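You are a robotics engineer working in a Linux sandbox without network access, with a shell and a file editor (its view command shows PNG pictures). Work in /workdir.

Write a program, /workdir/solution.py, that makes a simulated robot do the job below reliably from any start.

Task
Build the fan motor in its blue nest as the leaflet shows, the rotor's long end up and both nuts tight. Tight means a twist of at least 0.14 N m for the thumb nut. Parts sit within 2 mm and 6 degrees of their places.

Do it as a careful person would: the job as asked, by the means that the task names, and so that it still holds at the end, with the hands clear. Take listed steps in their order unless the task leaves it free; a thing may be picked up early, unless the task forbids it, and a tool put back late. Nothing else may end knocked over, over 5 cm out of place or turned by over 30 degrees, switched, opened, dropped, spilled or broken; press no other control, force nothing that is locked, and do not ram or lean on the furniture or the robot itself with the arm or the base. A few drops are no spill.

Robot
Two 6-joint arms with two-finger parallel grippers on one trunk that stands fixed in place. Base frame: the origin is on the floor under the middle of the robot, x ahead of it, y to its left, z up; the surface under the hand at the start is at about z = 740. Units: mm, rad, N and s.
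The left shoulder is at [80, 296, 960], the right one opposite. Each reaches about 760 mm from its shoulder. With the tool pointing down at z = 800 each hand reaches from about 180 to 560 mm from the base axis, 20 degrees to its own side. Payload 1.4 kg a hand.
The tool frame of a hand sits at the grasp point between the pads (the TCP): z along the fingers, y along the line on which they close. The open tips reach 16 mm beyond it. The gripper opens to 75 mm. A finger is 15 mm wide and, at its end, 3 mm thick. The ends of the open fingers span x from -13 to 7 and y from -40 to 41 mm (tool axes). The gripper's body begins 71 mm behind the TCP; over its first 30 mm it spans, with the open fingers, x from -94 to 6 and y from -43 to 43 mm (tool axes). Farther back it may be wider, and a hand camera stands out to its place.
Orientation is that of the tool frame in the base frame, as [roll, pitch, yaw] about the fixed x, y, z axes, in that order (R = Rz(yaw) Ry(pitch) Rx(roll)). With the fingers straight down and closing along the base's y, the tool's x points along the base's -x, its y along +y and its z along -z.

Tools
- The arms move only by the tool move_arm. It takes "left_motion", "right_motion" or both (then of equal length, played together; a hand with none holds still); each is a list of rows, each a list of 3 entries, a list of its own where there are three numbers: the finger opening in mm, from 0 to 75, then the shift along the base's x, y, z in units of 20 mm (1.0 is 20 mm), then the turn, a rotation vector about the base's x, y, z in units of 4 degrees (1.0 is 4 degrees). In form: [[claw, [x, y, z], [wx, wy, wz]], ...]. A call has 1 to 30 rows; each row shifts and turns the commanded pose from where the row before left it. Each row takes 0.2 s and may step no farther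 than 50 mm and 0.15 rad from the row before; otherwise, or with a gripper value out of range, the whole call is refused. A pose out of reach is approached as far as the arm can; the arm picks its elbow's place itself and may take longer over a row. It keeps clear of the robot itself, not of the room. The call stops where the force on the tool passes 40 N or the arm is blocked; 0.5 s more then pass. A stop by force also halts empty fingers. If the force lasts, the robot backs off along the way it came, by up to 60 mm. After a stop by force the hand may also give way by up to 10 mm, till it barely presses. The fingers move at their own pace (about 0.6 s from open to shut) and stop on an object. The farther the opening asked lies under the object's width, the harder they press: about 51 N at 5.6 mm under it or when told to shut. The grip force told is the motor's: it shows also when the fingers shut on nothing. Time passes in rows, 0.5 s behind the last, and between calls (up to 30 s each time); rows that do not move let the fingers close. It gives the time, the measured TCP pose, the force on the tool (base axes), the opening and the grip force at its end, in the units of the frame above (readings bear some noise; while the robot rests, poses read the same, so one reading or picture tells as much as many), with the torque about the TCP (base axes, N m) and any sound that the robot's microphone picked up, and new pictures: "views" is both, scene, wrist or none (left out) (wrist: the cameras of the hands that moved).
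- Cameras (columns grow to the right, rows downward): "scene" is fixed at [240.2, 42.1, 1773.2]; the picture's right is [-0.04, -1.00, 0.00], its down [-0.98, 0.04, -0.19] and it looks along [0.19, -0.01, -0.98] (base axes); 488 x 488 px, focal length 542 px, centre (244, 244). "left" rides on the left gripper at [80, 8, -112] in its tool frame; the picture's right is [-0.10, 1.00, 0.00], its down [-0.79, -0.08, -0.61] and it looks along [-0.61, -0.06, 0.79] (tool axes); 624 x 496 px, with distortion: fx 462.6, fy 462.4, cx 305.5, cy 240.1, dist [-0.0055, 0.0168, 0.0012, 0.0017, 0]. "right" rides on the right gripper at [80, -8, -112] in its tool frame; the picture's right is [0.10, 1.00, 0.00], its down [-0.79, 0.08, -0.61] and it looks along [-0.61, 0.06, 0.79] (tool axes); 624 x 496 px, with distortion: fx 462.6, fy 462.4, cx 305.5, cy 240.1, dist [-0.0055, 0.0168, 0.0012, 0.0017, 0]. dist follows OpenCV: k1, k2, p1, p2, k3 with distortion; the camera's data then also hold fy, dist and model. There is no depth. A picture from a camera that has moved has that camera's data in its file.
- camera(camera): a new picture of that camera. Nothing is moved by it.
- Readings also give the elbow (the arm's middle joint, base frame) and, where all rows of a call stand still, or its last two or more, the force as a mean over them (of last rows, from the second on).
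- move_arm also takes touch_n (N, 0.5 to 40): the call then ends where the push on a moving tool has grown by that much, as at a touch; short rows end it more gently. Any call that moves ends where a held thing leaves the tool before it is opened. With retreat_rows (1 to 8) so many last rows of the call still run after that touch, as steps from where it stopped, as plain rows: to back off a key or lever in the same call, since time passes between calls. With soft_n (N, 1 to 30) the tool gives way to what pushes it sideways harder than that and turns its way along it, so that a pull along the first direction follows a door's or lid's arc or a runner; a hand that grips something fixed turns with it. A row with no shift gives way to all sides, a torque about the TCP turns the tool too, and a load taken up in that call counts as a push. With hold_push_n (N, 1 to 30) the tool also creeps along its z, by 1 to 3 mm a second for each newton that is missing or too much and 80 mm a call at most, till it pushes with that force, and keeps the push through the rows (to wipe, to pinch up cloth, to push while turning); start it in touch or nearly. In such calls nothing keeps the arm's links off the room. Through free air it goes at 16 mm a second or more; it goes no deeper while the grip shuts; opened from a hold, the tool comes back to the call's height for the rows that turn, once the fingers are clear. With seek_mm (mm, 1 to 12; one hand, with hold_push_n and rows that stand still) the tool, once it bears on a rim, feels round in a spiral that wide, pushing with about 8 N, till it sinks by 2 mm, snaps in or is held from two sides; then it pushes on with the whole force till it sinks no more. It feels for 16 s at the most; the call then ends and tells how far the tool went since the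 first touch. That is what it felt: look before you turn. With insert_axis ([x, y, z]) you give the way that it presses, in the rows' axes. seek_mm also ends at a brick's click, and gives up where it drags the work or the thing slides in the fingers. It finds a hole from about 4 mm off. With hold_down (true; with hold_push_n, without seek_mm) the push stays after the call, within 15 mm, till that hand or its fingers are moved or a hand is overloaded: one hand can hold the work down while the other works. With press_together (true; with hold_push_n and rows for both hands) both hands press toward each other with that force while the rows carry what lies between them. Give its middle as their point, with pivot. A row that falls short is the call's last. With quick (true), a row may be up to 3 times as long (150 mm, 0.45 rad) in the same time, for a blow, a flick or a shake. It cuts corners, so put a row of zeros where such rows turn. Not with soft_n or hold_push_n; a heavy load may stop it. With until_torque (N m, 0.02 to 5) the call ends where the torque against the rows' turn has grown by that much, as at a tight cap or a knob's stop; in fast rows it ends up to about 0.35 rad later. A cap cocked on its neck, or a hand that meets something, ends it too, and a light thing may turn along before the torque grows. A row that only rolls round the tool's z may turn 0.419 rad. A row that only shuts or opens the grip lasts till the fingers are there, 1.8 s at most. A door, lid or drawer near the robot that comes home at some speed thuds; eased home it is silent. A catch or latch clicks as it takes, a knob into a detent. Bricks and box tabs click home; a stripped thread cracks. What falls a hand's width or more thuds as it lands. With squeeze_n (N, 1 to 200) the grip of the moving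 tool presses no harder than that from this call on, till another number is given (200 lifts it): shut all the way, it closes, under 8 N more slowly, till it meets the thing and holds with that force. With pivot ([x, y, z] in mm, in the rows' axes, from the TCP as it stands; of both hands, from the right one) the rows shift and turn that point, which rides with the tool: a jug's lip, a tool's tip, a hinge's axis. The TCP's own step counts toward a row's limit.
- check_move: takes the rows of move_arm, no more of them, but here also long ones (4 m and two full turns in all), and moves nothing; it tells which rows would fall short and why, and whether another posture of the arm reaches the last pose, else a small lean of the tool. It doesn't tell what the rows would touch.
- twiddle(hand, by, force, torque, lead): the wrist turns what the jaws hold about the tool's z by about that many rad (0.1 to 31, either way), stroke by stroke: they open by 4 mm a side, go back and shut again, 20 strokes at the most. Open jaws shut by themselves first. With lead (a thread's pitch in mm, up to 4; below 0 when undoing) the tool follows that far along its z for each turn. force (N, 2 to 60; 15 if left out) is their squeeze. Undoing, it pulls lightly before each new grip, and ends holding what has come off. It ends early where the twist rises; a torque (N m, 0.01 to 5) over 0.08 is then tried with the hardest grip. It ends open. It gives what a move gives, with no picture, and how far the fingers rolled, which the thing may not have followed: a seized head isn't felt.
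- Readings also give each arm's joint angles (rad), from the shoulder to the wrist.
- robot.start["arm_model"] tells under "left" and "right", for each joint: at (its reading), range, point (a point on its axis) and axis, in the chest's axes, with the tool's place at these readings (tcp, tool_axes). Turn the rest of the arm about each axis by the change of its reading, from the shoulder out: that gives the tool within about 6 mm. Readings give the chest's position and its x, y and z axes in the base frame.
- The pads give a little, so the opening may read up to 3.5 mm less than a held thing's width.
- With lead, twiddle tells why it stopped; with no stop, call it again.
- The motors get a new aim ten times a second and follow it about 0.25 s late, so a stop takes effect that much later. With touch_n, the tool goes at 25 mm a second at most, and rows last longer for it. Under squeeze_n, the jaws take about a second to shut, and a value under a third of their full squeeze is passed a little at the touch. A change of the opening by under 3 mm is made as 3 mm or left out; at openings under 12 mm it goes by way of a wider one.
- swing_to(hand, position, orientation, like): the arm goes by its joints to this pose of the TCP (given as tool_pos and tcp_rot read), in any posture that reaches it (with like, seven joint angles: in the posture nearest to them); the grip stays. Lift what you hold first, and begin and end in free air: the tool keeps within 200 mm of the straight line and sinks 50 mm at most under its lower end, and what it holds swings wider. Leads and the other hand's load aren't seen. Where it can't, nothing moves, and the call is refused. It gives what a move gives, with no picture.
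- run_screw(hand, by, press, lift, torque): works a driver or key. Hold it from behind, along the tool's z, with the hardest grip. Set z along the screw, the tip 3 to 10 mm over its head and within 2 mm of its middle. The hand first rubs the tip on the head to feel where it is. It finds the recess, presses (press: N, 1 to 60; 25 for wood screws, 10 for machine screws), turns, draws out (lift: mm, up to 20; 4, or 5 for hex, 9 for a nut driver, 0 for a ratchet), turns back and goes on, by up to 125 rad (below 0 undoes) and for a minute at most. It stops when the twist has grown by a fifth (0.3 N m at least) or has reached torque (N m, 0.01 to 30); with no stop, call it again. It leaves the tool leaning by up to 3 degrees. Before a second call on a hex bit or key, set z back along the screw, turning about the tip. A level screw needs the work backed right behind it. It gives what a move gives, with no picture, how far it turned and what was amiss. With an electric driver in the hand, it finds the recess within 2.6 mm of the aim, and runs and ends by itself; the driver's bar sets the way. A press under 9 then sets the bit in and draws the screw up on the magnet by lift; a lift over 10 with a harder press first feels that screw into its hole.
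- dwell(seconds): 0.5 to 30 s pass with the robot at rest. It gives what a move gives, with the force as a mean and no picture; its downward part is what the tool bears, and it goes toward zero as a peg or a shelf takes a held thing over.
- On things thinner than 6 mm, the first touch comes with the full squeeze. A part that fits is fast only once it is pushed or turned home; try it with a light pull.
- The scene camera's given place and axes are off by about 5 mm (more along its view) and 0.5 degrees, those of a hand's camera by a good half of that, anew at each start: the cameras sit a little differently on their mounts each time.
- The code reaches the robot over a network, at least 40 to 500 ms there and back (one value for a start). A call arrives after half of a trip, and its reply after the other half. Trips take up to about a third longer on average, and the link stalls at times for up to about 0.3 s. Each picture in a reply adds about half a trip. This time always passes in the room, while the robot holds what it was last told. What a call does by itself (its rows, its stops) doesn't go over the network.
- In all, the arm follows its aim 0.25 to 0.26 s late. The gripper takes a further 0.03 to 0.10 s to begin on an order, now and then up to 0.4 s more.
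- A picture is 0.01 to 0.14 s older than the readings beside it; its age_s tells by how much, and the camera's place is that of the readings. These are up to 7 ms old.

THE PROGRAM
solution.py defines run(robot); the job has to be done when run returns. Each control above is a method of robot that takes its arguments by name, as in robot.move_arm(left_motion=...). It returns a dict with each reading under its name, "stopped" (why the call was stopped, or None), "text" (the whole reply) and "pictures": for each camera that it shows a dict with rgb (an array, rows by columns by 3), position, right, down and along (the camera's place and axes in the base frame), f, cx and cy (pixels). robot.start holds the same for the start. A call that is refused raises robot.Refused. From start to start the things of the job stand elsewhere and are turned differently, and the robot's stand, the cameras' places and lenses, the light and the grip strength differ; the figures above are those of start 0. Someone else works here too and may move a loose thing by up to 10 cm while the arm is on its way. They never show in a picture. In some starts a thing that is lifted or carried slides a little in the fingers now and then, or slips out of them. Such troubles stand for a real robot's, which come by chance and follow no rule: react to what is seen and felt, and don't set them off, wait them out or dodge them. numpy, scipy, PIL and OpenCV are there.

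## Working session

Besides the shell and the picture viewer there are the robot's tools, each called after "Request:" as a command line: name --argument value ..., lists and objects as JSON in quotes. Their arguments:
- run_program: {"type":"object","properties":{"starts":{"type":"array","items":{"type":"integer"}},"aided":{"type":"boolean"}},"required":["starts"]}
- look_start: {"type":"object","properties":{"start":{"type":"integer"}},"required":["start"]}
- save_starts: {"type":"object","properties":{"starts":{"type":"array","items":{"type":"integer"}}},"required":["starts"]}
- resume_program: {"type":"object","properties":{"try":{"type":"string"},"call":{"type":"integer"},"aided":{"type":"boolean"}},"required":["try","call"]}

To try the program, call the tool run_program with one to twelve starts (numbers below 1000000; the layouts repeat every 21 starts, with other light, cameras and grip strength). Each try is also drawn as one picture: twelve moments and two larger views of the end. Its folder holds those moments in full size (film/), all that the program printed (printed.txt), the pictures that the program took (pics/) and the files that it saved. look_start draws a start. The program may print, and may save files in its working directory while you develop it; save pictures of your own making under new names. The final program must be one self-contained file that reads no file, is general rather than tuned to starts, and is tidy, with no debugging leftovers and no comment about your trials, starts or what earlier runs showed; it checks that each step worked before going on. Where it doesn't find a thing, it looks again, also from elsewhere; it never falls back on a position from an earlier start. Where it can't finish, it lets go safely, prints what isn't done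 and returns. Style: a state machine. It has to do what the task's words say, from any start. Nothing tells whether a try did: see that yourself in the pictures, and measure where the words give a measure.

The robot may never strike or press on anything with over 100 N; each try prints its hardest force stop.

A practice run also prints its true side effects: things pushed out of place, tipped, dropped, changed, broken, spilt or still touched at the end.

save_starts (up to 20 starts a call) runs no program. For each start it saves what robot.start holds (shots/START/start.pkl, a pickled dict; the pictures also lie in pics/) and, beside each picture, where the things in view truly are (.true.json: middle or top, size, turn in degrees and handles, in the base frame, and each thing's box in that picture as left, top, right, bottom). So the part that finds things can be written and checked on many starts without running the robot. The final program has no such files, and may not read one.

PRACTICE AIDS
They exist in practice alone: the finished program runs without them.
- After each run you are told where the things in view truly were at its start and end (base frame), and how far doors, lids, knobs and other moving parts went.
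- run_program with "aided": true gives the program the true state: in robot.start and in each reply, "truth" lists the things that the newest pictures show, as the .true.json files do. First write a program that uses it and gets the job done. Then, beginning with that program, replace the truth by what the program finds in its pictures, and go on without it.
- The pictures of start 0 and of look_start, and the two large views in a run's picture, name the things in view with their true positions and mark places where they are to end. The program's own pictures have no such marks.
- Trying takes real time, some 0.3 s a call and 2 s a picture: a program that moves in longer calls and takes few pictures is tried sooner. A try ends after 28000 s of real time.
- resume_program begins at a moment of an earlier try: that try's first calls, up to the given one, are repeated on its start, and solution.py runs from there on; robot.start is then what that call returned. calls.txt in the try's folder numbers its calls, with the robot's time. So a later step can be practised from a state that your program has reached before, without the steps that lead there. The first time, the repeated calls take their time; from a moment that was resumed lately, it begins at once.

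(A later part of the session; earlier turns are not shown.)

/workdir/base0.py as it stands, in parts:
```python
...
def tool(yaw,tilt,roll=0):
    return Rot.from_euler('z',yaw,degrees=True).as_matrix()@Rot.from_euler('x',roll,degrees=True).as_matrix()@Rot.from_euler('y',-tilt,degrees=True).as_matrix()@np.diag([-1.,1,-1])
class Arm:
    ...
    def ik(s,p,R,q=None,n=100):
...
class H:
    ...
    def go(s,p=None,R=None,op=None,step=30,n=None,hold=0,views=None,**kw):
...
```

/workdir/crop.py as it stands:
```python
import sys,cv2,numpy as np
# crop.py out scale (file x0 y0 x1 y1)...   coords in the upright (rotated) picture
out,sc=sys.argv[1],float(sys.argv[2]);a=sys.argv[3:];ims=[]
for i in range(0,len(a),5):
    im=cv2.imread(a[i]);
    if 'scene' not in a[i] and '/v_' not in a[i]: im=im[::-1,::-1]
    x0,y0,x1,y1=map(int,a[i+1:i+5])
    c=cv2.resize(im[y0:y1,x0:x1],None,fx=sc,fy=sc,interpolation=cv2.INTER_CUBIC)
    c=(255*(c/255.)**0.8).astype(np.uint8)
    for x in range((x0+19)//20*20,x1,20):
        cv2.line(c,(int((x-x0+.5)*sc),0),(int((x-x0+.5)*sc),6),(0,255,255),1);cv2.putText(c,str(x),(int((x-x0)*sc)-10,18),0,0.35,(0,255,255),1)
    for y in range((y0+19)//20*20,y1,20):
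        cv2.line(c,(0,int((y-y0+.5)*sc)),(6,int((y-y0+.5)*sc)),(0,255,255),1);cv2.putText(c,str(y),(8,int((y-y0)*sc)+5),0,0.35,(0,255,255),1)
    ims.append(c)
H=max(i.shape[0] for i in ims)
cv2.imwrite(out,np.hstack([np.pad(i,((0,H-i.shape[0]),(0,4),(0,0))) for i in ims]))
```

View /workdir/tmp/a.png

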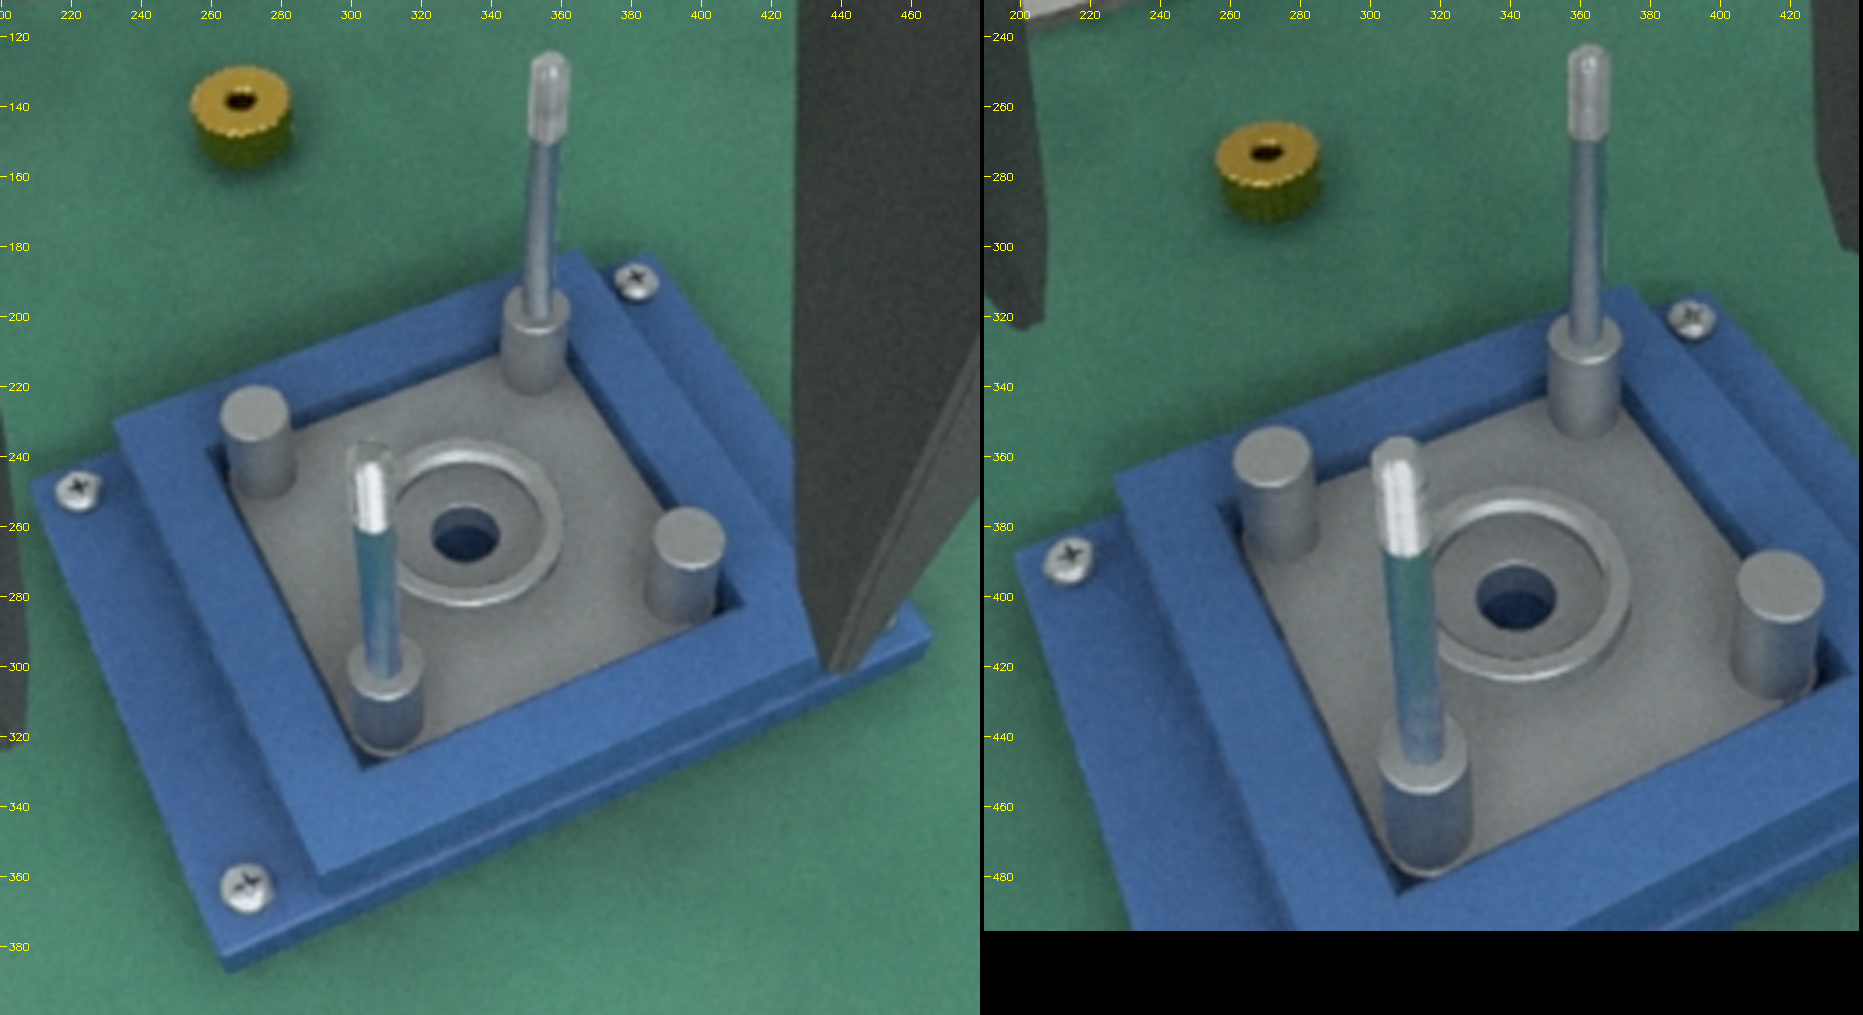

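```bash
cd /workdir; cat > an2.py <<'E'
exec(open('base0.py').read())
import json
from scipy.optimize import least_squares
obs={'016':((200,110,0),[('b',1,1,32,481),('b',-1,1,225,960),('b',-1,-1,932,634),('b',1,-1,645,252),('b0',-1,1,229,974),('wo',1,1,114,423),('wo',-1,1,320,877),('wo',1,-1,579,251),('wi',1,1,204,448),('wi',-1,1,360,770),('wi',-1,-1,747,605),('p',1,1,255,413),('p',-1,-1,689,537),('p',-1,1,385,670),('p',1,-1,537,308),('s',-1,1,370,453),('s',1,-1,550,60)]),
'018':((190,230,984),[('b',1,1,1015,555),('b',1,-1,1703,292),('wo',1,1,1114,475),('wo',1,-1,1630,286),('wi',1,1,1213,504),('wi',-1,1,1398,896),('wi',-1,-1,1855,677),('p',1,1,1273,458),('p',-1,-1,1781,585),('p',-1,1,1423,755),('p',1,-1,1586,338),('s',-1,1,1398,450),('s',1,-1,1589,53)])}
cams={k:json.load(open(f'runs/003_start0/pics/{k}_left.json')) for k in obs}
def res(x):
    bx,by,bz,wo,wi,wz,pp,pz=x[:8];sz=78
    D={'b':(bx,by,bz),'b0':(bx,by,0),'wo':(wo,wo,wz),'wi':(wi,wi,wz),'p':(pp,pp,pz),'s':(pp,pp,sz)}
    out=[]
    for i,(k,(o,pts)) in enumerate(obs.items()):
        c=cams[k];R=Rot.from_rotvec(x[8+6*i:11+6*i]).as_matrix()@np.array([c['right'],c['down'],c['along']]).T;t=c['position']+x[11+6*i:14+6*i]
        for n,sx,sy,X,Y in pts:
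            P=np.array(D[n])*[sx,sy,1]+[535,90,740];v=R.T@(P-t)
            u=623-(o[0]+(X-o[2]+.5)/3.5-.5);w=495-(o[1]+(Y+.5)/3.5-.5)
            out+=[c['f']*v[0]/v[2]+c['cx']-u,c['f']*v[1]/v[2]+c['cy']-w]
    return np.array(out)
r=least_squares(res,np.r_[42,55,8,40,30,18,23,28,np.zeros(12)])
print(r.x[:8],r.fun.std());print(np.degrees(r.x[8:11]),r.x[11:14],np.degrees(r.x[14:17]),r.x[17:20])
E
python3 an2.py; P=runs/003_start0/pics; python3 crop.py tmp/a.png 4 $P/023_left.png 240 250 430 430 $P/025_left.png 240 240 360 430 $P/033_right.png 300 270 380 350;  python3 crop.py tmp/b.png 4 $P/031_right.png 220 250 430 460 $P/035_right.png 220 250 450 440
```

```text
[43.46 57.39  6.5  41.94 30.7  16.   23.65 28.93] 0.397559806193407
[ 2.52  3.32 -0.1 ] [-3.83 10.94  6.73] [ 2.21  2.54 -0.29] [-1.55  8.1   8.19]
```

View /workdir/tmp/a.png

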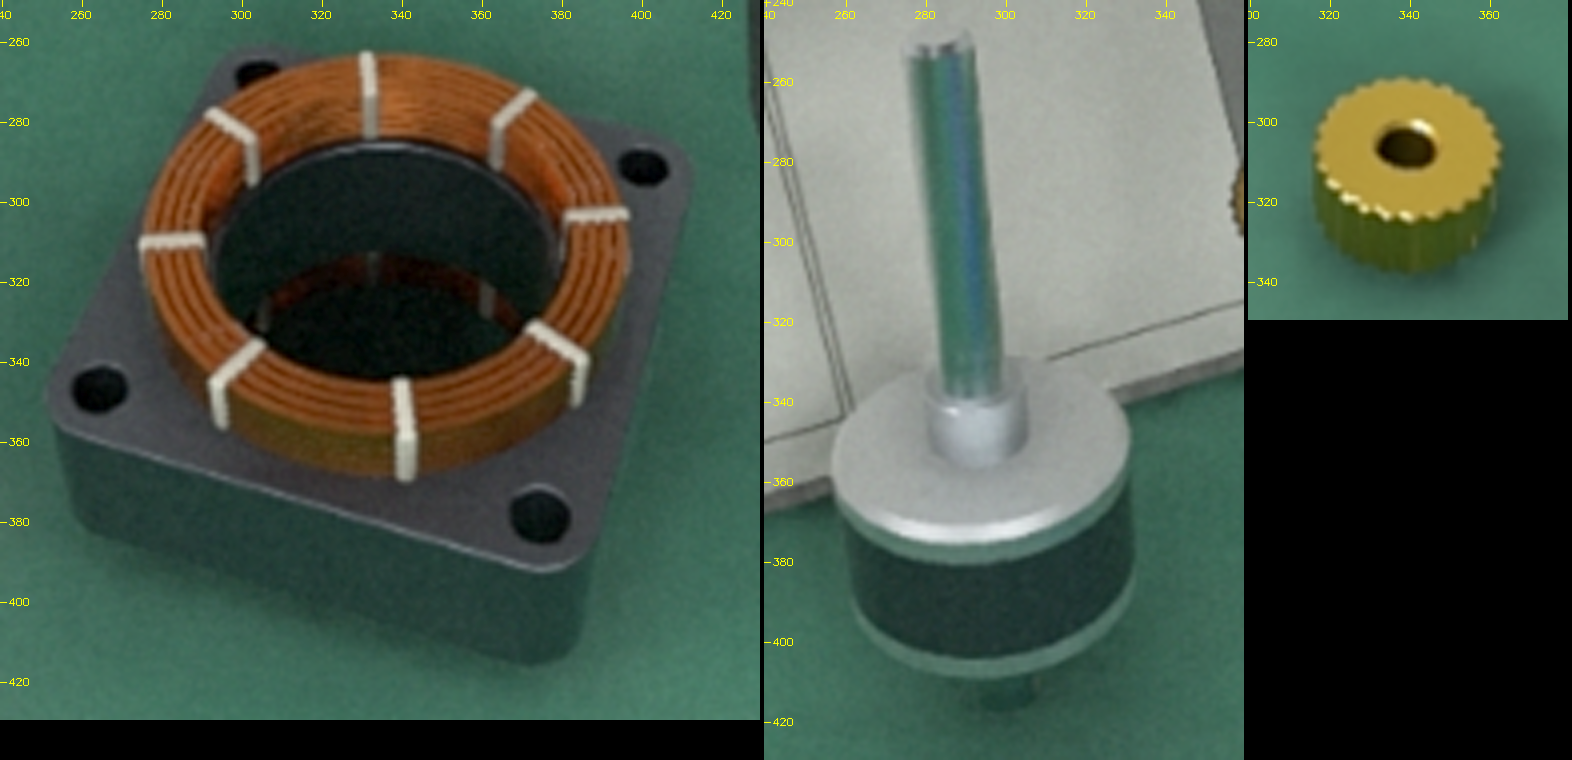

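```bash
cd /workdir; mkdir -p src; cat > src/a_geom.py <<'E'
import itertools
import math

import cv2
import numpy as np
from scipy.spatial import ConvexHull
from scipy.spatial.transform import Rotation

# ---------------------------------------------------------------------------------------------
# Poses (4 x 4 matrices, mm)
# ---------------------------------------------------------------------------------------------

DEG = math.pi / 180
UP = np.array([0.0, 0.0, 1.0])


def pose(position=(0, 0, 0), rotation=None):
    t = np.eye(4)
    t[:3, 3] = position
    if rotation is not None:
        t[:3, :3] = rotation
    return t


def turn(rotvec):
    return cv2.Rodrigues(np.asarray(rotvec, float))[0]


def rotvec(rotation):
    return Rotation.from_matrix(rotation).as_rotvec()


def upright(position, yaw=0.0):
    return pose(position, turn(UP * yaw))


def inverse(t):
    return pose(-t[:3, :3].T @ t[:3, 3], t[:3, :3].T)


def apply(t, points):
    return np.asarray(points, float) @ t[:3, :3].T + t[:3, 3]


def shifted(t, shift):
    return pose(t[:3, 3] + shift, t[:3, :3])


def nudged(t, step):
    """The pose shifted by step[:3] and turned about its own origin by step[3:], in outer axes."""
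    return pose(t[:3, 3] + step[:3], turn(step[3:]) @ t[:3, :3])


def difference(a, b):
    """The step that nudges b onto a."""
    return np.r_[a[:3, 3] - b[:3, 3], rotvec(a[:3, :3] @ b[:3, :3].T)]


def yaw_of(t):
    return math.atan2(t[1, 0], t[0, 0])


def lean_of(t):
    return math.acos(np.clip(t[2, 2], -1, 1))


def wrap(angle, period=2 * math.pi):
    return (angle + period / 2) % period - period / 2


def unit(v):
    return v / np.maximum(np.linalg.norm(v, axis=-1, keepdims=True), 1e-9)


def tool_axes(heading, tilt):
    """Fingers down, closing level, their tips swung out by `tilt` toward `heading`."""
    return turn(UP * heading) @ turn([0, -tilt, 0]) @ np.diag([-1.0, 1.0, -1.0])


# ---------------------------------------------------------------------------------------------
# Shapes: solids that hide things, and edges to be found in pictures
# ---------------------------------------------------------------------------------------------


class Prism:
    """An upright cylinder or square block, with a round or square bore if one is given."""

    def __init__(self, half, z, centre=(0, 0), bore=0.0, square=False, square_bore=False):
        self.half = np.ones(2) * half
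        self.z = z
        self.centre = np.array(centre, float)
        self.bore = bore
        self.square = square
        self.square_bore = square_bore

    def hides(self, points, eye):
        ray = eye - points
        dz = np.where(np.abs(ray[:, 2]) < 1e-6, 1e-6, ray[:, 2])
        ends = (np.array(self.z)[:, None] - points[:, 2]) / dz
        near, far = np.maximum(ends.min(0), 0), np.minimum(ends.max(0), 1)
        a = points[:, :2] + near[:, None] * ray[:, :2] - self.centre
        run = (far - near)[:, None] * ray[:, :2] + 1e-9
        if self.square:
            cuts = np.stack([(-self.half - a) / run, (self.half - a) / run])
            hit = np.maximum(cuts.min(0).max(1), 0) < np.minimum(cuts.max(0).min(1), 1)
        else:
            along = np.clip(-(a * run).sum(1) / (run * run).sum(1), 0, 1)
            hit = np.linalg.norm(a + along[:, None] * run, axis=1) < self.half[0]
        if self.bore:
            order = np.inf if self.square_bore else 2
            hit &= np.linalg.norm([a, a + run], ord=order, axis=2).max(0) > self.bore
        return hit & (near < far)

    def distance(self, points):
        flat = np.abs(points[:, :2] - self.centre)
        if self.square:
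            over = flat - self.half
            side = np.linalg.norm(np.maximum(over, 0), axis=1) + np.minimum(over.max(1), 0)
        else:
            side = np.linalg.norm(flat, axis=1) - self.half[0]
        if self.bore:
            order = np.inf if self.square_bore else 2
            side = np.maximum(side, self.bore - np.linalg.norm(flat, ord=order, axis=1))
        height = np.maximum(self.z[0] - points[:, 2], points[:, 2] - self.z[1])
        return np.hypot(np.maximum(side, 0), np.maximum(height, 0)) + np.minimum(np.maximum(side, height), 0)


class Hull:
    """The convex solid round some corners."""

    def __init__(self, corners, margin=0.0):
        self.planes = np.unique(ConvexHull(corners).equations.round(5), axis=0)
        self.planes[:, 3] -= margin

    def hides(self, points, eye):
        height = points @ self.planes[:, :3].T + self.planes[:, 3]
        rate = (eye - points) @ self.planes[:, :3].T + 1e-9
        cut = -height / rate
        enter = np.where(rate < 0, cut, 0).max(1)
        leave = np.where(rate > 0, cut, 1).min(1)
        return np.maximum(enter, 0) < np.minimum(leave, 1)

    def distance(self, points):
        return (points @ self.planes[:, :3].T + self.planes[:, 3]).max(1)


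# How the colour (red, green, blue) changes across an edge, outward; ANY takes every change.
ANY = (0.0, 0.0, 0.0)
DARKER = (-0.58, -0.58, -0.58)
BRIGHTER = (0.58, 0.58, 0.58)
FROM_BLUE = (0.4, 0.6, -1.0)
TO_BLUE = (-0.9, -0.1, 1.0)
FROM_BRASS = (-1.0, 0.0, 0.8)
FROM_RED = (-1.0, 0.6, 0.6)
TO_RED = (1.0, -0.6, -0.6)


class Shape:
    """A rigid thing. Each edge sample has a place, a tangent, an outward way and a colour change."""

    def __init__(self, solids=()):
        self.solids = list(solids)
        self.samples = np.zeros((0, 12))
        self.flanks = np.zeros((0, 7))

    def add(self, places, tangents, outward, colour):
        columns = [np.broadcast_to(c, np.shape(places)) for c in (places, tangents, outward, colour)]
        self.samples = np.vstack([self.samples, np.hstack(columns)])

    def line(self, start, end, outward, colour=ANY, pitch=2.5):
        start, end = np.array(start, float), np.array(end, float)
        count = max(2, int(np.linalg.norm(end - start) / pitch))
        along = (np.arange(count)[:, None] + 0.5) / count
        self.add(start + along * (end - start), unit(end - start), outward, colour)

    def circle(self, radius, z, colour=ANY, centre=(0, 0), outward=(1, 0), pitch=1.6, arc=(0, 360)):
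        """`outward` is (radial, upward)."""
        count = max(4, int((arc[1] - arc[0]) * DEG * radius / pitch))
        angle = (arc[0] + (np.arange(count) + 0.5) / count * (arc[1] - arc[0])) * DEG
        radial = np.c_[np.cos(angle), np.sin(angle), np.zeros(count)]
        self.add(radius * radial + [*centre, z], np.cross(UP, radial),
                 outward[0] * radial + outward[1] * UP, colour)

    def outline(self, half, z, colour=ANY, outward=(1, 0), corner=0.0, trim=1.0):
        half = np.ones(2) * half
        for quarter, (sx, sy) in enumerate([(1, 1), (-1, 1), (-1, -1), (1, -1)]):
            normal = np.array([[1, 0, 0], [0, 1, 0], [-1, 0, 0], [0, -1, 0]][quarter], float)
            middle = normal * [*half, 0] + UP * z
            span = np.cross(UP, normal) * (half[1 - quarter % 2] - (corner or trim))
            self.line(middle - span, middle + span, outward[0] * normal + outward[1] * UP, colour)
            if corner:
                self.circle(corner, z, colour, (half - corner) * [sx, sy], outward,
                            arc=(90 * quarter, 90 * quarter + 90))

    def flank(self, radius, z, colour=ANY, centre=(0, 0), pitch=2.0):
        """The two sides of a cylinder; where they lie depends on the point of view."""
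        count = max(1, int((z[1] - z[0]) / pitch))
        heights = z[0] + (np.arange(count) + 0.5) / count * (z[1] - z[0])
        self.flanks = np.vstack([self.flanks, [[*centre, h, radius, *colour] for h in heights]])

    def edges(self, eye):
        axis, radius = self.flanks[:, :3], self.flanks[:, 3:4]
        toward = (eye - axis) * [1, 1, 0]
        cosine = np.minimum(radius / np.linalg.norm(toward + 1e-9, axis=1, keepdims=True), 1)
        rows = [self.samples]
        for side in (1, -1):
            radial = unit(toward) * cosine + side * np.cross(UP, unit(toward)) * np.sqrt(1 - cosine ** 2)
            rows.append(np.hstack([axis + radius * radial, np.broadcast_to(UP, axis.shape),
                                   radial, self.flanks[:, 4:]]))
        return np.vstack(rows)


def hidden(points, eye, bodies):
    """Which points lie behind one of the bodies, given as (shape, pose)."""
    points = points + 0.5 * unit(eye - points)
    behind = np.zeros(len(points), bool)
    for shape, place in bodies:
        back = inverse(place)
        local, local_eye = apply(back, points), apply(back, eye)
        for solid in shape.solids:
            behind |= solid.hides(local, local_eye)
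    return behind
E
cat > src/c_view.py <<'E'


# ---------------------------------------------------------------------------------------------
# Pictures, and fitting shapes to them
# ---------------------------------------------------------------------------------------------


class Fit:
    """A pose found in a picture, with its information matrix and the share of edges that agree."""

    def __init__(self, place, information, agreement, count):
        self.place = place
        self.information = information
        self.agreement = agreement
        self.count = count

    def good(self, agreement=0.55, count=25):
        return self.agreement >= agreement and self.count >= count


class View:
    """An undistorted picture and the pose of its camera (x right, y down, z along)."""

    def __init__(self, picture):
        self.focal = np.array([picture["f"], picture.get("fy", picture["f"])], float)
        self.centre = np.array([picture["cx"], picture["cy"]], float)
        rgb = np.ascontiguousarray(picture["rgb"]).astype(np.float32)
        self.size = np.array(rgb.shape[1::-1])
        if picture.get("dist") is not None:
            matrix = np.diag([*self.focal, 1.0])
            matrix[:2, 2] = self.centre
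            maps = cv2.initUndistortRectifyMap(matrix, np.array(picture["dist"], float), None, matrix,
                                               tuple(map(int, self.size)), cv2.CV_32FC1)
            rgb = cv2.remap(rgb, *maps, cv2.INTER_CUBIC, borderMode=cv2.BORDER_REPLICATE)
        self.rgb = np.clip(rgb, 0, 255)
        smooth = cv2.GaussianBlur(self.rgb, (0, 0), 0.7)
        self.slope = [cv2.Scharr(smooth, cv2.CV_32F, *axis) / 32 for axis in ((1, 0), (0, 1))]
        self.level = cv2.GaussianBlur(self.rgb.mean(2), (0, 0), 4) + 25
        axes = np.array([picture["right"], picture["down"], picture["along"]], float).T
        self.camera = pose(picture["position"], Rotation.from_matrix(axes).as_matrix())

    @property
    def eye(self):
        return self.camera[:3, 3]

    def project(self, points):
        local = apply(inverse(self.camera), points)
        return local[..., :2] / np.maximum(local[..., 2:], 1) * self.focal + self.centre

    def inside(self, pixels, border=3):
        return ((pixels > border) & (pixels < self.size - 1 - border)).all(-1)

    def rays(self, pixels):
        flat = (np.asarray(pixels, float) - self.centre) / self.focal
        return np.concatenate([flat, np.ones_like(flat[..., :1])], -1) @ self.camera[:3, :3].T

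    def on_level(self, pixels, z):
        ray = self.rays(pixels)
        return self.eye + ray * (z - self.eye[2]) / np.minimum(ray[..., 2:], -1e-3)

    def read(self, image, pixels):
        pixels = np.asarray(pixels, np.float32)
        return cv2.remap(image, pixels[..., 0], pixels[..., 1], cv2.INTER_LINEAR)

    def edges(self, shape, place, others=()):
        """The visible edge samples: places in the shape's frame, normals in the picture, colours."""
        rows = shape.edges(apply(inverse(place), self.eye))
        points = apply(place, rows[:, :3])
        pixels = self.project(points)
        along = self.project(apply(place, rows[:, :3] + 0.1 * rows[:, 3:6])) - pixels
        out = self.project(apply(place, rows[:, :3] + 0.1 * rows[:, 6:9])) - pixels
        normals = unit(along[:, ::-1] * [1, -1])
        normals *= np.sign((normals * out).sum(1, keepdims=True) + 1e-12)
        lifted = apply(place, rows[:, :3] + 0.15 * rows[:, 6:9])
        seen = self.inside(pixels) & ~hidden(lifted, self.eye, [(shape, place), *others])
        return rows[seen, :3], normals[seen], rows[seen, 9:]

    def strength(self, pixels, normals, colours):
        """How well an edge of the given kind shows at each pixel (samples by candidates), 0 to 1."""
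        slope = sum(self.read(self.slope[k], pixels) * normals[:, k, None, None] for k in (0, 1))
        signed = np.maximum((slope * colours[:, None]).sum(2), 0)
        free = ~colours.any(1, keepdims=True)
        contrast = np.where(free, np.linalg.norm(slope, axis=2), signed) / (self.read(self.level, pixels) + 1e-3)
        return contrast ** 2 / (contrast ** 2 + 0.035 ** 2), contrast

    def best_shift(self, shape, place, reach, others=(), pitch=2.0):
        """The shift in the picture at which the shape's edges show best, and their mean strength."""
        local, normals, colours = self.edges(shape, place, others)
        if len(local) < 10:
            return np.zeros(2), 0.0
        keep = slice(None, None, max(1, len(local) // 120))
        steps = np.arange(-reach, reach + 0.1, pitch)
        shifts = np.stack(np.meshgrid(steps, steps), -1).reshape(-1, 2)
        pixels = self.project(apply(place, local[keep]))[:, None] + shifts
        score = self.strength(pixels, normals[keep], colours[keep])[0].mean(0)
        return shifts[score.argmax()], float(score.max())

    def match(self, pixels, normals, colours, spread):
        """For each sample, the offset along its normal to the likeliest edge, and a weight."""
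        steps = np.arange(-2.5 * spread - 1.5, 2.5 * spread + 1.6, 0.5)
        strength, contrast = self.strength(pixels[:, None] + normals[:, None] * steps[:, None], normals, colours)
        before, middle, after = contrast[:, :-2], contrast[:, 1:-1], contrast[:, 2:]
        peak = (middle >= before) & (middle > after)
        offsets = steps[1:-1] + 0.25 * (before - after) / np.minimum(before - 2 * middle + after, -1e-9) * peak
        weights = peak * strength[:, 1:-1] * np.exp(-0.5 * (offsets / spread) ** 2)
        best = (np.arange(len(pixels)), weights.argmax(1))
        return offsets[best], weights[best]

    def fit(self, shape, prior, covariance, others=(), start=None, spreads=(4, 3, 2, 1.5, 1, 0.8, 0.8)):
        """Refines the shape's pose on its edges; `covariance` is that of a nudge of `prior`."""
        place = prior if start is None else start
        stiffness = np.linalg.inv(covariance)
        information = np.zeros((6, 6))
        for spread in spreads:
            local, normals, colours = self.edges(shape, place, others)
            if len(local) < 8:
                return Fit(prior, np.zeros((6, 6)), 0.0, 0)
            points = apply(place, local)
            pixels = self.project(points)
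            offsets, weights = self.match(pixels, normals, colours, spread)
            pull = np.stack([((self.project(points + 0.01 * axis) - pixels) * normals).sum(1) / 0.01
                             for axis in np.eye(3)], 1)
            jacobian = np.hstack([pull, np.cross(points - place[:3, 3], pull)])
            scale = weights / (0.5 + 0.5 * spread) ** 2 / 2
            information = jacobian.T @ (jacobian * scale[:, None])
            step = np.linalg.solve(information + stiffness,
                                   jacobian.T @ (scale * offsets) + stiffness @ difference(prior, place))
            place = nudged(place, step)
        return Fit(place, information, float((weights > 0.25).mean()), len(local))


def uncertainty(shift, angle):
    """A covariance from spreads of the shift (mm) and of the turn (degrees), each one or three."""
    return np.diag(np.r_[np.ones(3) * shift, np.ones(3) * angle * DEG] ** 2)
E
cat > dev.py <<'E'
import pickle, json, sys, glob, os
for f in sorted(glob.glob('/workdir/src/[a-y]_*.py')): exec(compile(open(f).read(),f,'exec'))
np.set_printoptions(precision=2,suppress=True,linewidth=200)
def load_pic(path):
    d=json.load(open(path[:-4]+'.json')); d['rgb']=cv2.imread(path)[:,:,::-1]; return d
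def draw(view,bodies,others=(),box=None,sc=3,gam=0.8,flip=True):
    im=(255*(view.rgb/255)**gam).astype(np.uint8)[:,:,::-1]
    pts=[]
    for i,(s,p) in enumerate(bodies):
        l,n,c=view.edges(s,p,[b for j,b in enumerate(bodies) if j!=i]+list(others))
        if len(l)==0: continue
        px=view.project(apply(p,l)); o,w=view.match(px,n,c,0.8); pts.append(np.c_[px,w])
    pts=np.vstack(pts) if pts else np.zeros((0,3))
    if box is None:
        box=[*np.maximum(pts[:,:2].min(0)-15,0).astype(int),*np.minimum(pts[:,:2].max(0)+15,view.size).astype(int)] if len(pts) else [0,0,*view.size]
    x0,y0,x1,y1=box
    c=cv2.resize(im[y0:y1,x0:x1],None,fx=sc,fy=sc,interpolation=cv2.INTER_CUBIC)
    for u,v,w in pts:
        cv2.circle(c,(int(((u-x0+.5)*sc-.5)*16),int(((v-y0+.5)*sc-.5)*16)),int(16*(1.0 if sc>2 else 0.7)),(0,255,255) if w>0.25 else (0,0,255),-1,cv2.LINE_AA,4)
    return c[::-1,::-1].copy() if flip else c
def sheet(ims,out,W=1800):
    rows=[];cur=[];w=0
    for i in ims:
        if w+i.shape[1]>W and cur: rows.append(cur);cur=[];w=0
        cur.append(i);w+=i.shape[1]+2
    rows.append(cur);R=[]
    for r in rows:
        H=max(i.shape[0] for i in r);R.append(np.hstack([np.pad(i,((0,H-i.shape[0]+2),(0,2),(0,0))) for i in r]))
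    W=max(r.shape[1] for r in R)
    cv2.imwrite(out,np.vstack([np.pad(r,((0,0),(0,W-r.shape[1]),(0,0))) for r in R]))
def dims_fit(make,D,free,data,spreads=(2,1.5,1,1,0.8,0.8),prior=0.7,verbose=True):
    """data: list of [view,place,cov,prior_place,others]; joint fit of dimensions and poses"""
    D=dict(D);D0=dict(D)
    for sp in spreads:
        S=make(D);n=len(free);H=np.eye(n)/prior**2*0.05;g=np.zeros(n);back=[]
        Sd=[make({**D,k:D[k]+1e-3}) for k in free]
        for d in data:
            v,place,cov,pp,oth=d
            eye=apply(inverse(place),v.eye);rows=S.edges(eye)
            l,nr,c=v.edges(S,place,oth)
            idx=[np.argmin(np.abs(rows[:,:3]-x).sum(1)) for x in l]
            P=apply(place,l);px=v.project(P);o,w=v.match(px,nr,c,sp)
            pull=np.stack([((v.project(P+0.01*a)-px)*nr).sum(1)/0.01 for a in np.eye(3)],1)
            Jp=np.hstack([pull,np.cross(P-place[:3,3],pull)])
            Jd=[]
            for s2 in Sd:
                r2=s2.edges(eye)
                Jd.append((((r2[idx,:3]-l)/1e-3@place[:3,:3].T)*pull).sum(1) if len(r2)==len(rows) else np.zeros(len(l)))
            Jd=np.array(Jd).T;K=np.linalg.inv(cov)
            A=Jp.T@(Jp*w[:,None])+K;B=Jp.T@(Jd*w[:,None]);b=Jp.T@(w*o)+K@difference(pp,place)
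            Ai=np.linalg.inv(A);H+=Jd.T@(Jd*w[:,None])-B.T@Ai@B;g+=Jd.T@(w*o)-B.T@Ai@b;back.append((Ai,B,b))
        x=np.linalg.solve(H,g)
        for k,dx in zip(free,x):D[k]+=dx
        for d,(Ai,B,b) in zip(data,back): d[1]=nudged(d[1],Ai@(b-B@x))
    if verbose:
        sd=np.sqrt(np.diag(np.linalg.inv(H)))*0.5
        print('  '.join(f'{k}={D[k]:.2f}({s:.2f})' for k,s in zip(free,sd)))
    return D
E
cat > an3.py <<'E'
exec(open('dev.py').read())
def make(D):
    g=type('D',(),D)
    s=Shape([Prism((g.bx,g.by),(0,g.bz),square=True),Prism(g.wo,(g.bz,g.wz),bore=g.wi,square=True,square_bore=True),Prism(g.pl,(8,g.plz),square=True,bore=g.hr),Prism(g.ro,(g.plz,g.rz),bore=g.ri)])
    s.outline((g.bx,g.by),g.bz,ANY); s.outline((g.bx,g.by),0,FROM_BLUE,(0.3,-1))
    s.outline(g.wo,g.wz,ANY); s.outline(g.wi,g.wz,ANY,(-1,0))
    s.outline(g.pl,g.plz,DARKER,corner=5)
    s.circle(g.ro,g.rz);s.circle(g.ri,g.rz,outward=(-1,0));s.circle(g.hr,g.plz2,DARKER,outward=(-1,0))
    for sx in (1,-1):
        for sy in (1,-1):
            c=(sx*g.pp,sy*g.pp)
            s.solids.append(Prism(g.pr,(g.plz,g.pz),c))
            s.circle(g.pr,g.pz,centre=c); s.flank(g.pr,(14,26),centre=c)
            if sx!=sy:
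                s.solids.append(Prism(g.tr,(g.pz,78),c))
                s.flank(g.sr,(30,64),centre=c); s.flank(g.tr,(69,75),centre=c,pitch=1)
                s.circle(g.tr,g.tz,centre=c,outward=(0.3,-1),pitch=0.8)
                s.circle(g.ur,78,centre=c,outward=(1,1),pitch=0.8)
    return s
D=dict(bx=42.8,by=56.6,bz=6.4,wo=41.3,wz=15.8,wi=30.2,pl=29,plz=12,plz2=12,hr=5,ro=14,ri=11.6,rz=15,pp=23.3,pr=4.5,pz=28.5,sr=2.2,tr=2.5,tz=67,ur=1.8)
if __name__=='__main__':
  data=[]
  S=make(D)
  for run,N,files in [('003_start0',(535,90,740),['016','018','021']),('004_start9',(535,190,740),['002','004','005','006','008','009','010','012','013','015'])]:
    for f in files:
        v=View(load_pic(f'runs/{run}/pics/{f}_left.png'));p=upright(N)
        sh,sc=v.best_shift(S,p,60,pitch=3)
        r0=v.rays(v.project(p[:3,3]+[0,0,10]));r1=v.rays(v.project(p[:3,3]+[0,0,10])+sh)
        st=shifted(p,(unit(r1)-unit(r0))*np.linalg.norm(p[:3,3]-v.eye))
        ft=v.fit(S,p,uncertainty(15,4),start=st,spreads=(8,6,6,4,4,3,2,1.5,1,.8,.8))
        print(f,sh,round(sc,2),round(ft.agreement,2),ft.count,difference(ft.place,p)*[1,1,1,57.3,57.3,57.3])
        data.append([v,ft.place,uncertainty(30,10),p,()])
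  D=dims_fit(make,D,[k for k in D if k!='pl'],data)
  D=dims_fit(make,D,[k for k in D if k!='pl'],data)
  sheet([draw(d[0],[(make(D),d[1])],sc=3) for d in (data[0],data[6])],'tmp/a.png')
E
python3 an3.py
```

```text
016 [-21.  39.] 0.64 0.87 738 [ 13.06 -18.5    8.93  -2.27  -2.71   0.02]
018 [-18.  24.] 0.57 0.81 647 [  7.57 -13.31   3.82  -2.22  -2.7    0.47]
021 [-6. 21.] 0.54 0.65 700 [ 7.69 -7.04  3.73 -1.63 -2.78  0.84]
002 [ -9. -12.] 0.8 0.88 729 [-13.13  -2.85   1.38   0.09   1.45  -2.2 ]
004 [ -9. -12.] 0.73 0.91 731 [-9.82 -1.83  2.49 -0.01  1.28 -2.29]
005 [ -6. -12.] 0.64 0.84 651 [-7.42 -0.55  2.24  0.34  0.94 -2.24]
006 [-9. -3.] 0.68 0.88 740 [-5.3   3.62  4.21  0.13  1.81 -2.36]
008 [-6. -6.] 0.66 0.82 653 [-3.39  5.06  2.67  0.03  1.11 -2.06]
009 [ -6. -12.] 0.67 0.81 598 [-7.23 -0.19  0.03  0.79  0.96 -2.01]
010 [  0. -12.] 0.69 0.89 752 [-6.99 -4.27  2.02 -0.03  1.18 -1.98]
012 [  3. -15.] 0.63 0.83 718 [-4.84 -5.99  3.63 -0.5   0.78 -2.  ]
013 [ -3. -12.] 0.66 0.83 584 [-6.96 -0.96 -2.27  1.3   1.03 -2.01]
015 [ -9. -12.] 0.72 0.86 691 [-8.77 -3.2  -2.02  0.9   1.06 -2.05]
bx=43.25(0.02)  by=57.43(0.02)  bz=6.61(0.04)  wo=41.77(0.01)  wz=16.19(0.03)  wi=30.48(0.01)  plz=13.57(0.04)  plz2=12.95(0.08)  hr=5.08(0.03)  ro=14.56(0.01)  ri=11.78(0.01)  rz=16.21(0.04)  pp=23.40(0.01)  pr=5.11(0.01)  pz=29.05(0.03)  sr=2.20(1.57)  tr=2.53(0.01)  tz=65.88(0.04)  ur=1.54(0.02)
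bx=43.25(0.02)  by=57.43(0.02)  bz=6.62(0.04)  wo=41.77(0.01)  wz=16.20(0.03)  wi=30.48(0.01)  plz=13.57(0.04)  plz2=12.96(0.08)  hr=5.08(0.03)  ro=14.68(0.01)  ri=11.79(0.01)  rz=16.41(0.04)  pp=23.40(0.01)  pr=5.11(0.01)  pz=29.06(0.03)  sr=2.20(1.57)  tr=2.53(0.01)  tz=65.88(0.04)  ur=1.55(0.02)
```

View /workdir/tmp/a.png

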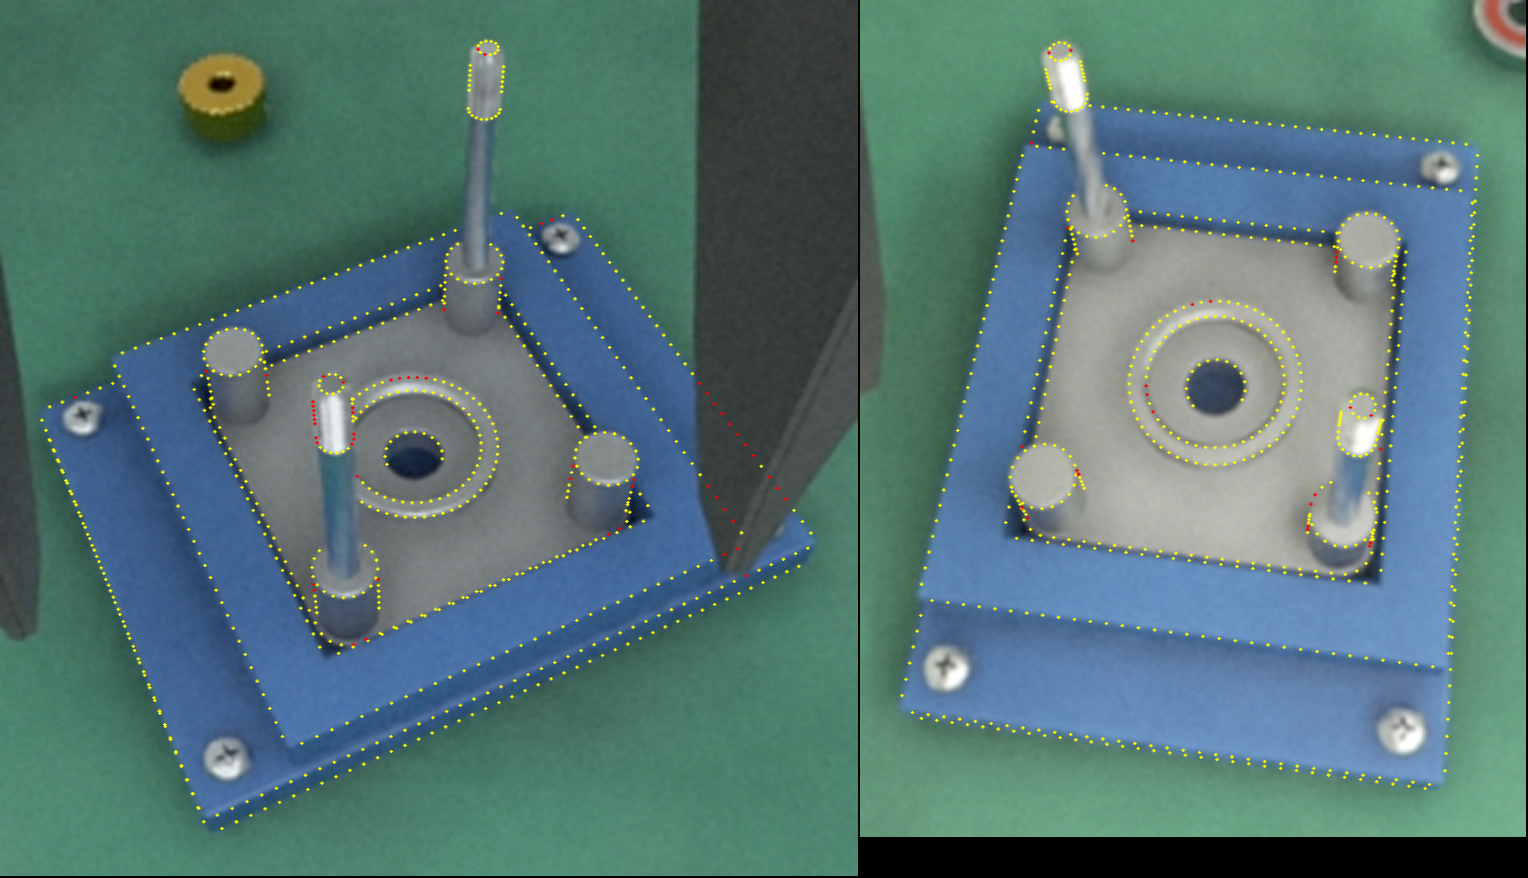

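```bash
cd /workdir; cat base0.py > solution.py; cat >> solution.py <<'E'
def run(robot):
    Hs={h:H(robot,h) for h in('left','right')};L=Hs['left'];R=Hs['right']
    import random
    rng=np.random.default_rng(1)
    N={0:(535,90),2:(535,40),4:(535,-10)}
    t=[x for x in robot.start['truth'] if x['name'].startswith('rear')][0]['centre']
    N=np.array([t[0],t[1],740.])
    L.go([300,400,980],tool(0,0));R.go([300,-400,980],tool(0,0))
    for h,A in Hs.items():
        sh=np.array([60,300 if h=='left' else -300]);rad=np.degrees(np.arctan2(N[1]-sh[1],N[0]-sh[0]))
        for op in (75,50,25,10,0,75):
            A.go(op=op,hold=4,views='wrist')
        k=0
        for it in range(400):
            yaw=rad+rng.uniform(-70,70);tilt=rng.uniform(-5,40);back=rng.uniform(0,130);z=rng.uniform(115,190)
            Rt=tool(yaw,tilt,rng.uniform(-10,10));hd=np.array([np.cos(np.radians(yaw)),np.sin(np.radians(yaw)),0])
            p=N-hd*back+[0,0,z]
            cam=p+Rt@[80,0,-112]
            if cam[2]<865: continue
            v=Rt.T@(N+[0,0,20]-cam);a=np.degrees(np.arctan2(-v[0],v[2]))
            if not 18<a<45: continue
            if (p+Rt@[-94,0,-71])[0]>740: continue
            q,e=A.arm.ik(p,Rt)
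            if e>1 or q[2]<0.5 or abs(q[5])>1.9: continue
            if k==0: A.go(p+[0,0,40]-hd*30,Rt)
            A.go(p,Rt,views='wrist',hold=1);k+=1
            if k==12:break
        A.go(A.cp+[-40,0,30]);A.go([300,400*np.sign(sh[1]),980],tool(0,0))
    if abs(N[1]-90)<1:
        L.go([380,130,900],tool(0,0),op=75)
        R.go([300,-150,930],tool(45,0));R.go([360,-20,960],tool(80,35),views='wrist',hold=1)
        L.go([380,130,900],tool(0,0),op=20,hold=3);R.go(views='wrist')
        L.go([380,130,900],tool(-90,0),op=20,hold=3);R.go(views='wrist')
        L.go([380,130,900],tool(-90,0),op=75,hold=3);R.go(views='wrist')
        L.go([380,130,900],tool(0,0));L.go([380,130,900],tool(80,0),op=20,hold=3);R.go(views='wrist')
    pickle.dump((robot.start,L.log,R.log),open('log.pkl','wb'))
E
```

```text
(no output)
```

Request:
run_program --starts '[0,2,4]' --aided true

```text
start 0: the program ran to its end; ended at 116 s after 56 calls; force stops 0; side effects: none; picture: runs/005_start0/film.png
truly, at the start (base frame, mm): ball bearing middle [375.0, 290.0, 743.0], turned 59.0 degrees; ball bearing middle [471.0, 242.0, 743.0], turned 153.0 degrees; wound stator middle [564.0, 305.0, 758.0], turned -24.0 degrees; rotor middle [667.0, 159.0, 786.0], turned -28.0 degrees; front motor bracket middle [454.0, -231.0, 752.0], turned 71.0 degrees; thumb nut middle [640.0, 85.0, 746.0], turned -143.0 degrees; thumb nut middle [513.0, -36.0, 746.0], turned 20.0 degrees; rear motor bracket middle [535.0, 90.0, 783.0], turned -90.0 degrees
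truly, at the end (base frame, mm): ball bearing middle [375.0, 290.0, 743.0], turned 59.0 degrees; ball bearing middle [471.0, 242.0, 743.0], turned 153.0 degrees; wound stator middle [564.0, 305.0, 758.0], turned -24.0 degrees; rotor middle [667.0, 159.0, 786.0], turned -28.0 degrees; front motor bracket middle [454.0, -231.0, 752.0], turned 71.0 degrees; thumb nut middle [640.0, 85.0, 746.0], turned -143.0 degrees; thumb nut middle [513.0, -36.0, 746.0], turned 20.0 degrees; rear motor bracket middle [535.0, 90.0, 783.0], turned -90.0 degrees; motor leaflet middle [810.0, 169.0, 873.0], turned -88.0 degrees

start 2: the program ran to its end; ended at 105 s after 44 calls; force stops 0; side effects: none; picture: runs/005_start2/film.png
truly, at the start (base frame, mm): ball bearing middle [653.0, -1.0, 743.0], turned -92.0 degrees; ball bearing middle [451.0, 244.0, 743.0], turned 97.0 degrees; wound stator middle [550.0, 179.0, 758.0], turned 141.0 degrees; rotor middle [651.0, 152.0, 786.0], turned 0.0 degrees; front motor bracket middle [400.0, -45.0, 752.0], turned 44.0 degrees; thumb nut middle [461.0, 170.0, 746.0], turned -140.0 degrees; thumb nut middle [542.0, -231.0, 746.0], turned 5.0 degrees; rear motor bracket middle [535.0, 40.0, 783.0], turned -90.0 degrees
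truly, at the end (base frame, mm): ball bearing middle [653.0, -1.0, 743.0], turned -92.0 degrees; ball bearing middle [451.0, 244.0, 743.0], turned 97.0 degrees; wound stator middle [550.0, 179.0, 758.0], turned 141.0 degrees; rotor middle [651.0, 152.0, 786.0], turned 0.0 degrees; front motor bracket middle [400.0, -45.0, 752.0], turned 44.0 degrees; thumb nut middle [461.0, 170.0, 746.0], turned -140.0 degrees; thumb nut middle [542.0, -231.0, 746.0], turned 5.0 degrees

start 4: the program ran to its end; ended at 97 s after 44 calls; force stops 0; side effects: none; picture: runs/005_start4/film.png
truly, at the start (base frame, mm): ball bearing middle [394.0, -120.0, 743.0], turned -128.0 degrees; ball bearing middle [458.0, 155.0, 743.0], turned -105.0 degrees; wound stator middle [564.0, 141.0, 758.0], turned 31.0 degrees; rotor middle [668.0, 31.0, 786.0], turned 56.0 degrees; front motor bracket middle [362.0, -219.0, 752.0], turned 57.0 degrees; thumb nut middle [449.0, -50.0, 746.0], turned -62.0 degrees; thumb nut middle [336.0, -56.0, 746.0], turned -129.0 degrees; rear motor bracket middle [535.0, -10.0, 783.0], turned -90.0 degrees
truly, at the end (base frame, mm): ball bearing middle [394.0, -120.0, 743.0], turned -128.0 degrees; ball bearing middle [458.0, 155.0, 743.0], turned -105.0 degrees; wound stator middle [564.0, 141.0, 758.0], turned 31.0 degrees; rotor middle [668.0, 31.0, 786.0], turned 56.0 degrees; front motor bracket middle [362.0, -219.0, 752.0], turned 57.0 degrees; thumb nut middle [449.0, -50.0, 746.0], turned -62.0 degrees; thumb nut middle [336.0, -56.0, 746.0], turned -129.0 degrees
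```

```bash
cd /workdir; cat > an4.py <<'E'
exec(open('dev.py').read())
st,L,R=pickle.load(open('runs/005_start0/log.pkl','rb'))
Lp=[r for r in L if r.get('pictures')];Rp=[r for r in R if r.get('pictures')]
def up(r,h,g=0.55): return (255*(View(r['pictures'][h]).rgb[::-1,::-1,::-1]/255)**g).astype(np.uint8)
print([r['left_opening'] for r in Lp[:6]])
sheet([up(r,'left') for r in Lp[:5:2]]+[up(r,'right') for r in Rp[-5:]]+[up(Rp[2],'right')],'tmp/a.png',1900)
E
python3 an4.py
```

```text
[75.0, 49.9, 25.1, 10.0, 0.0, 74.8]
```

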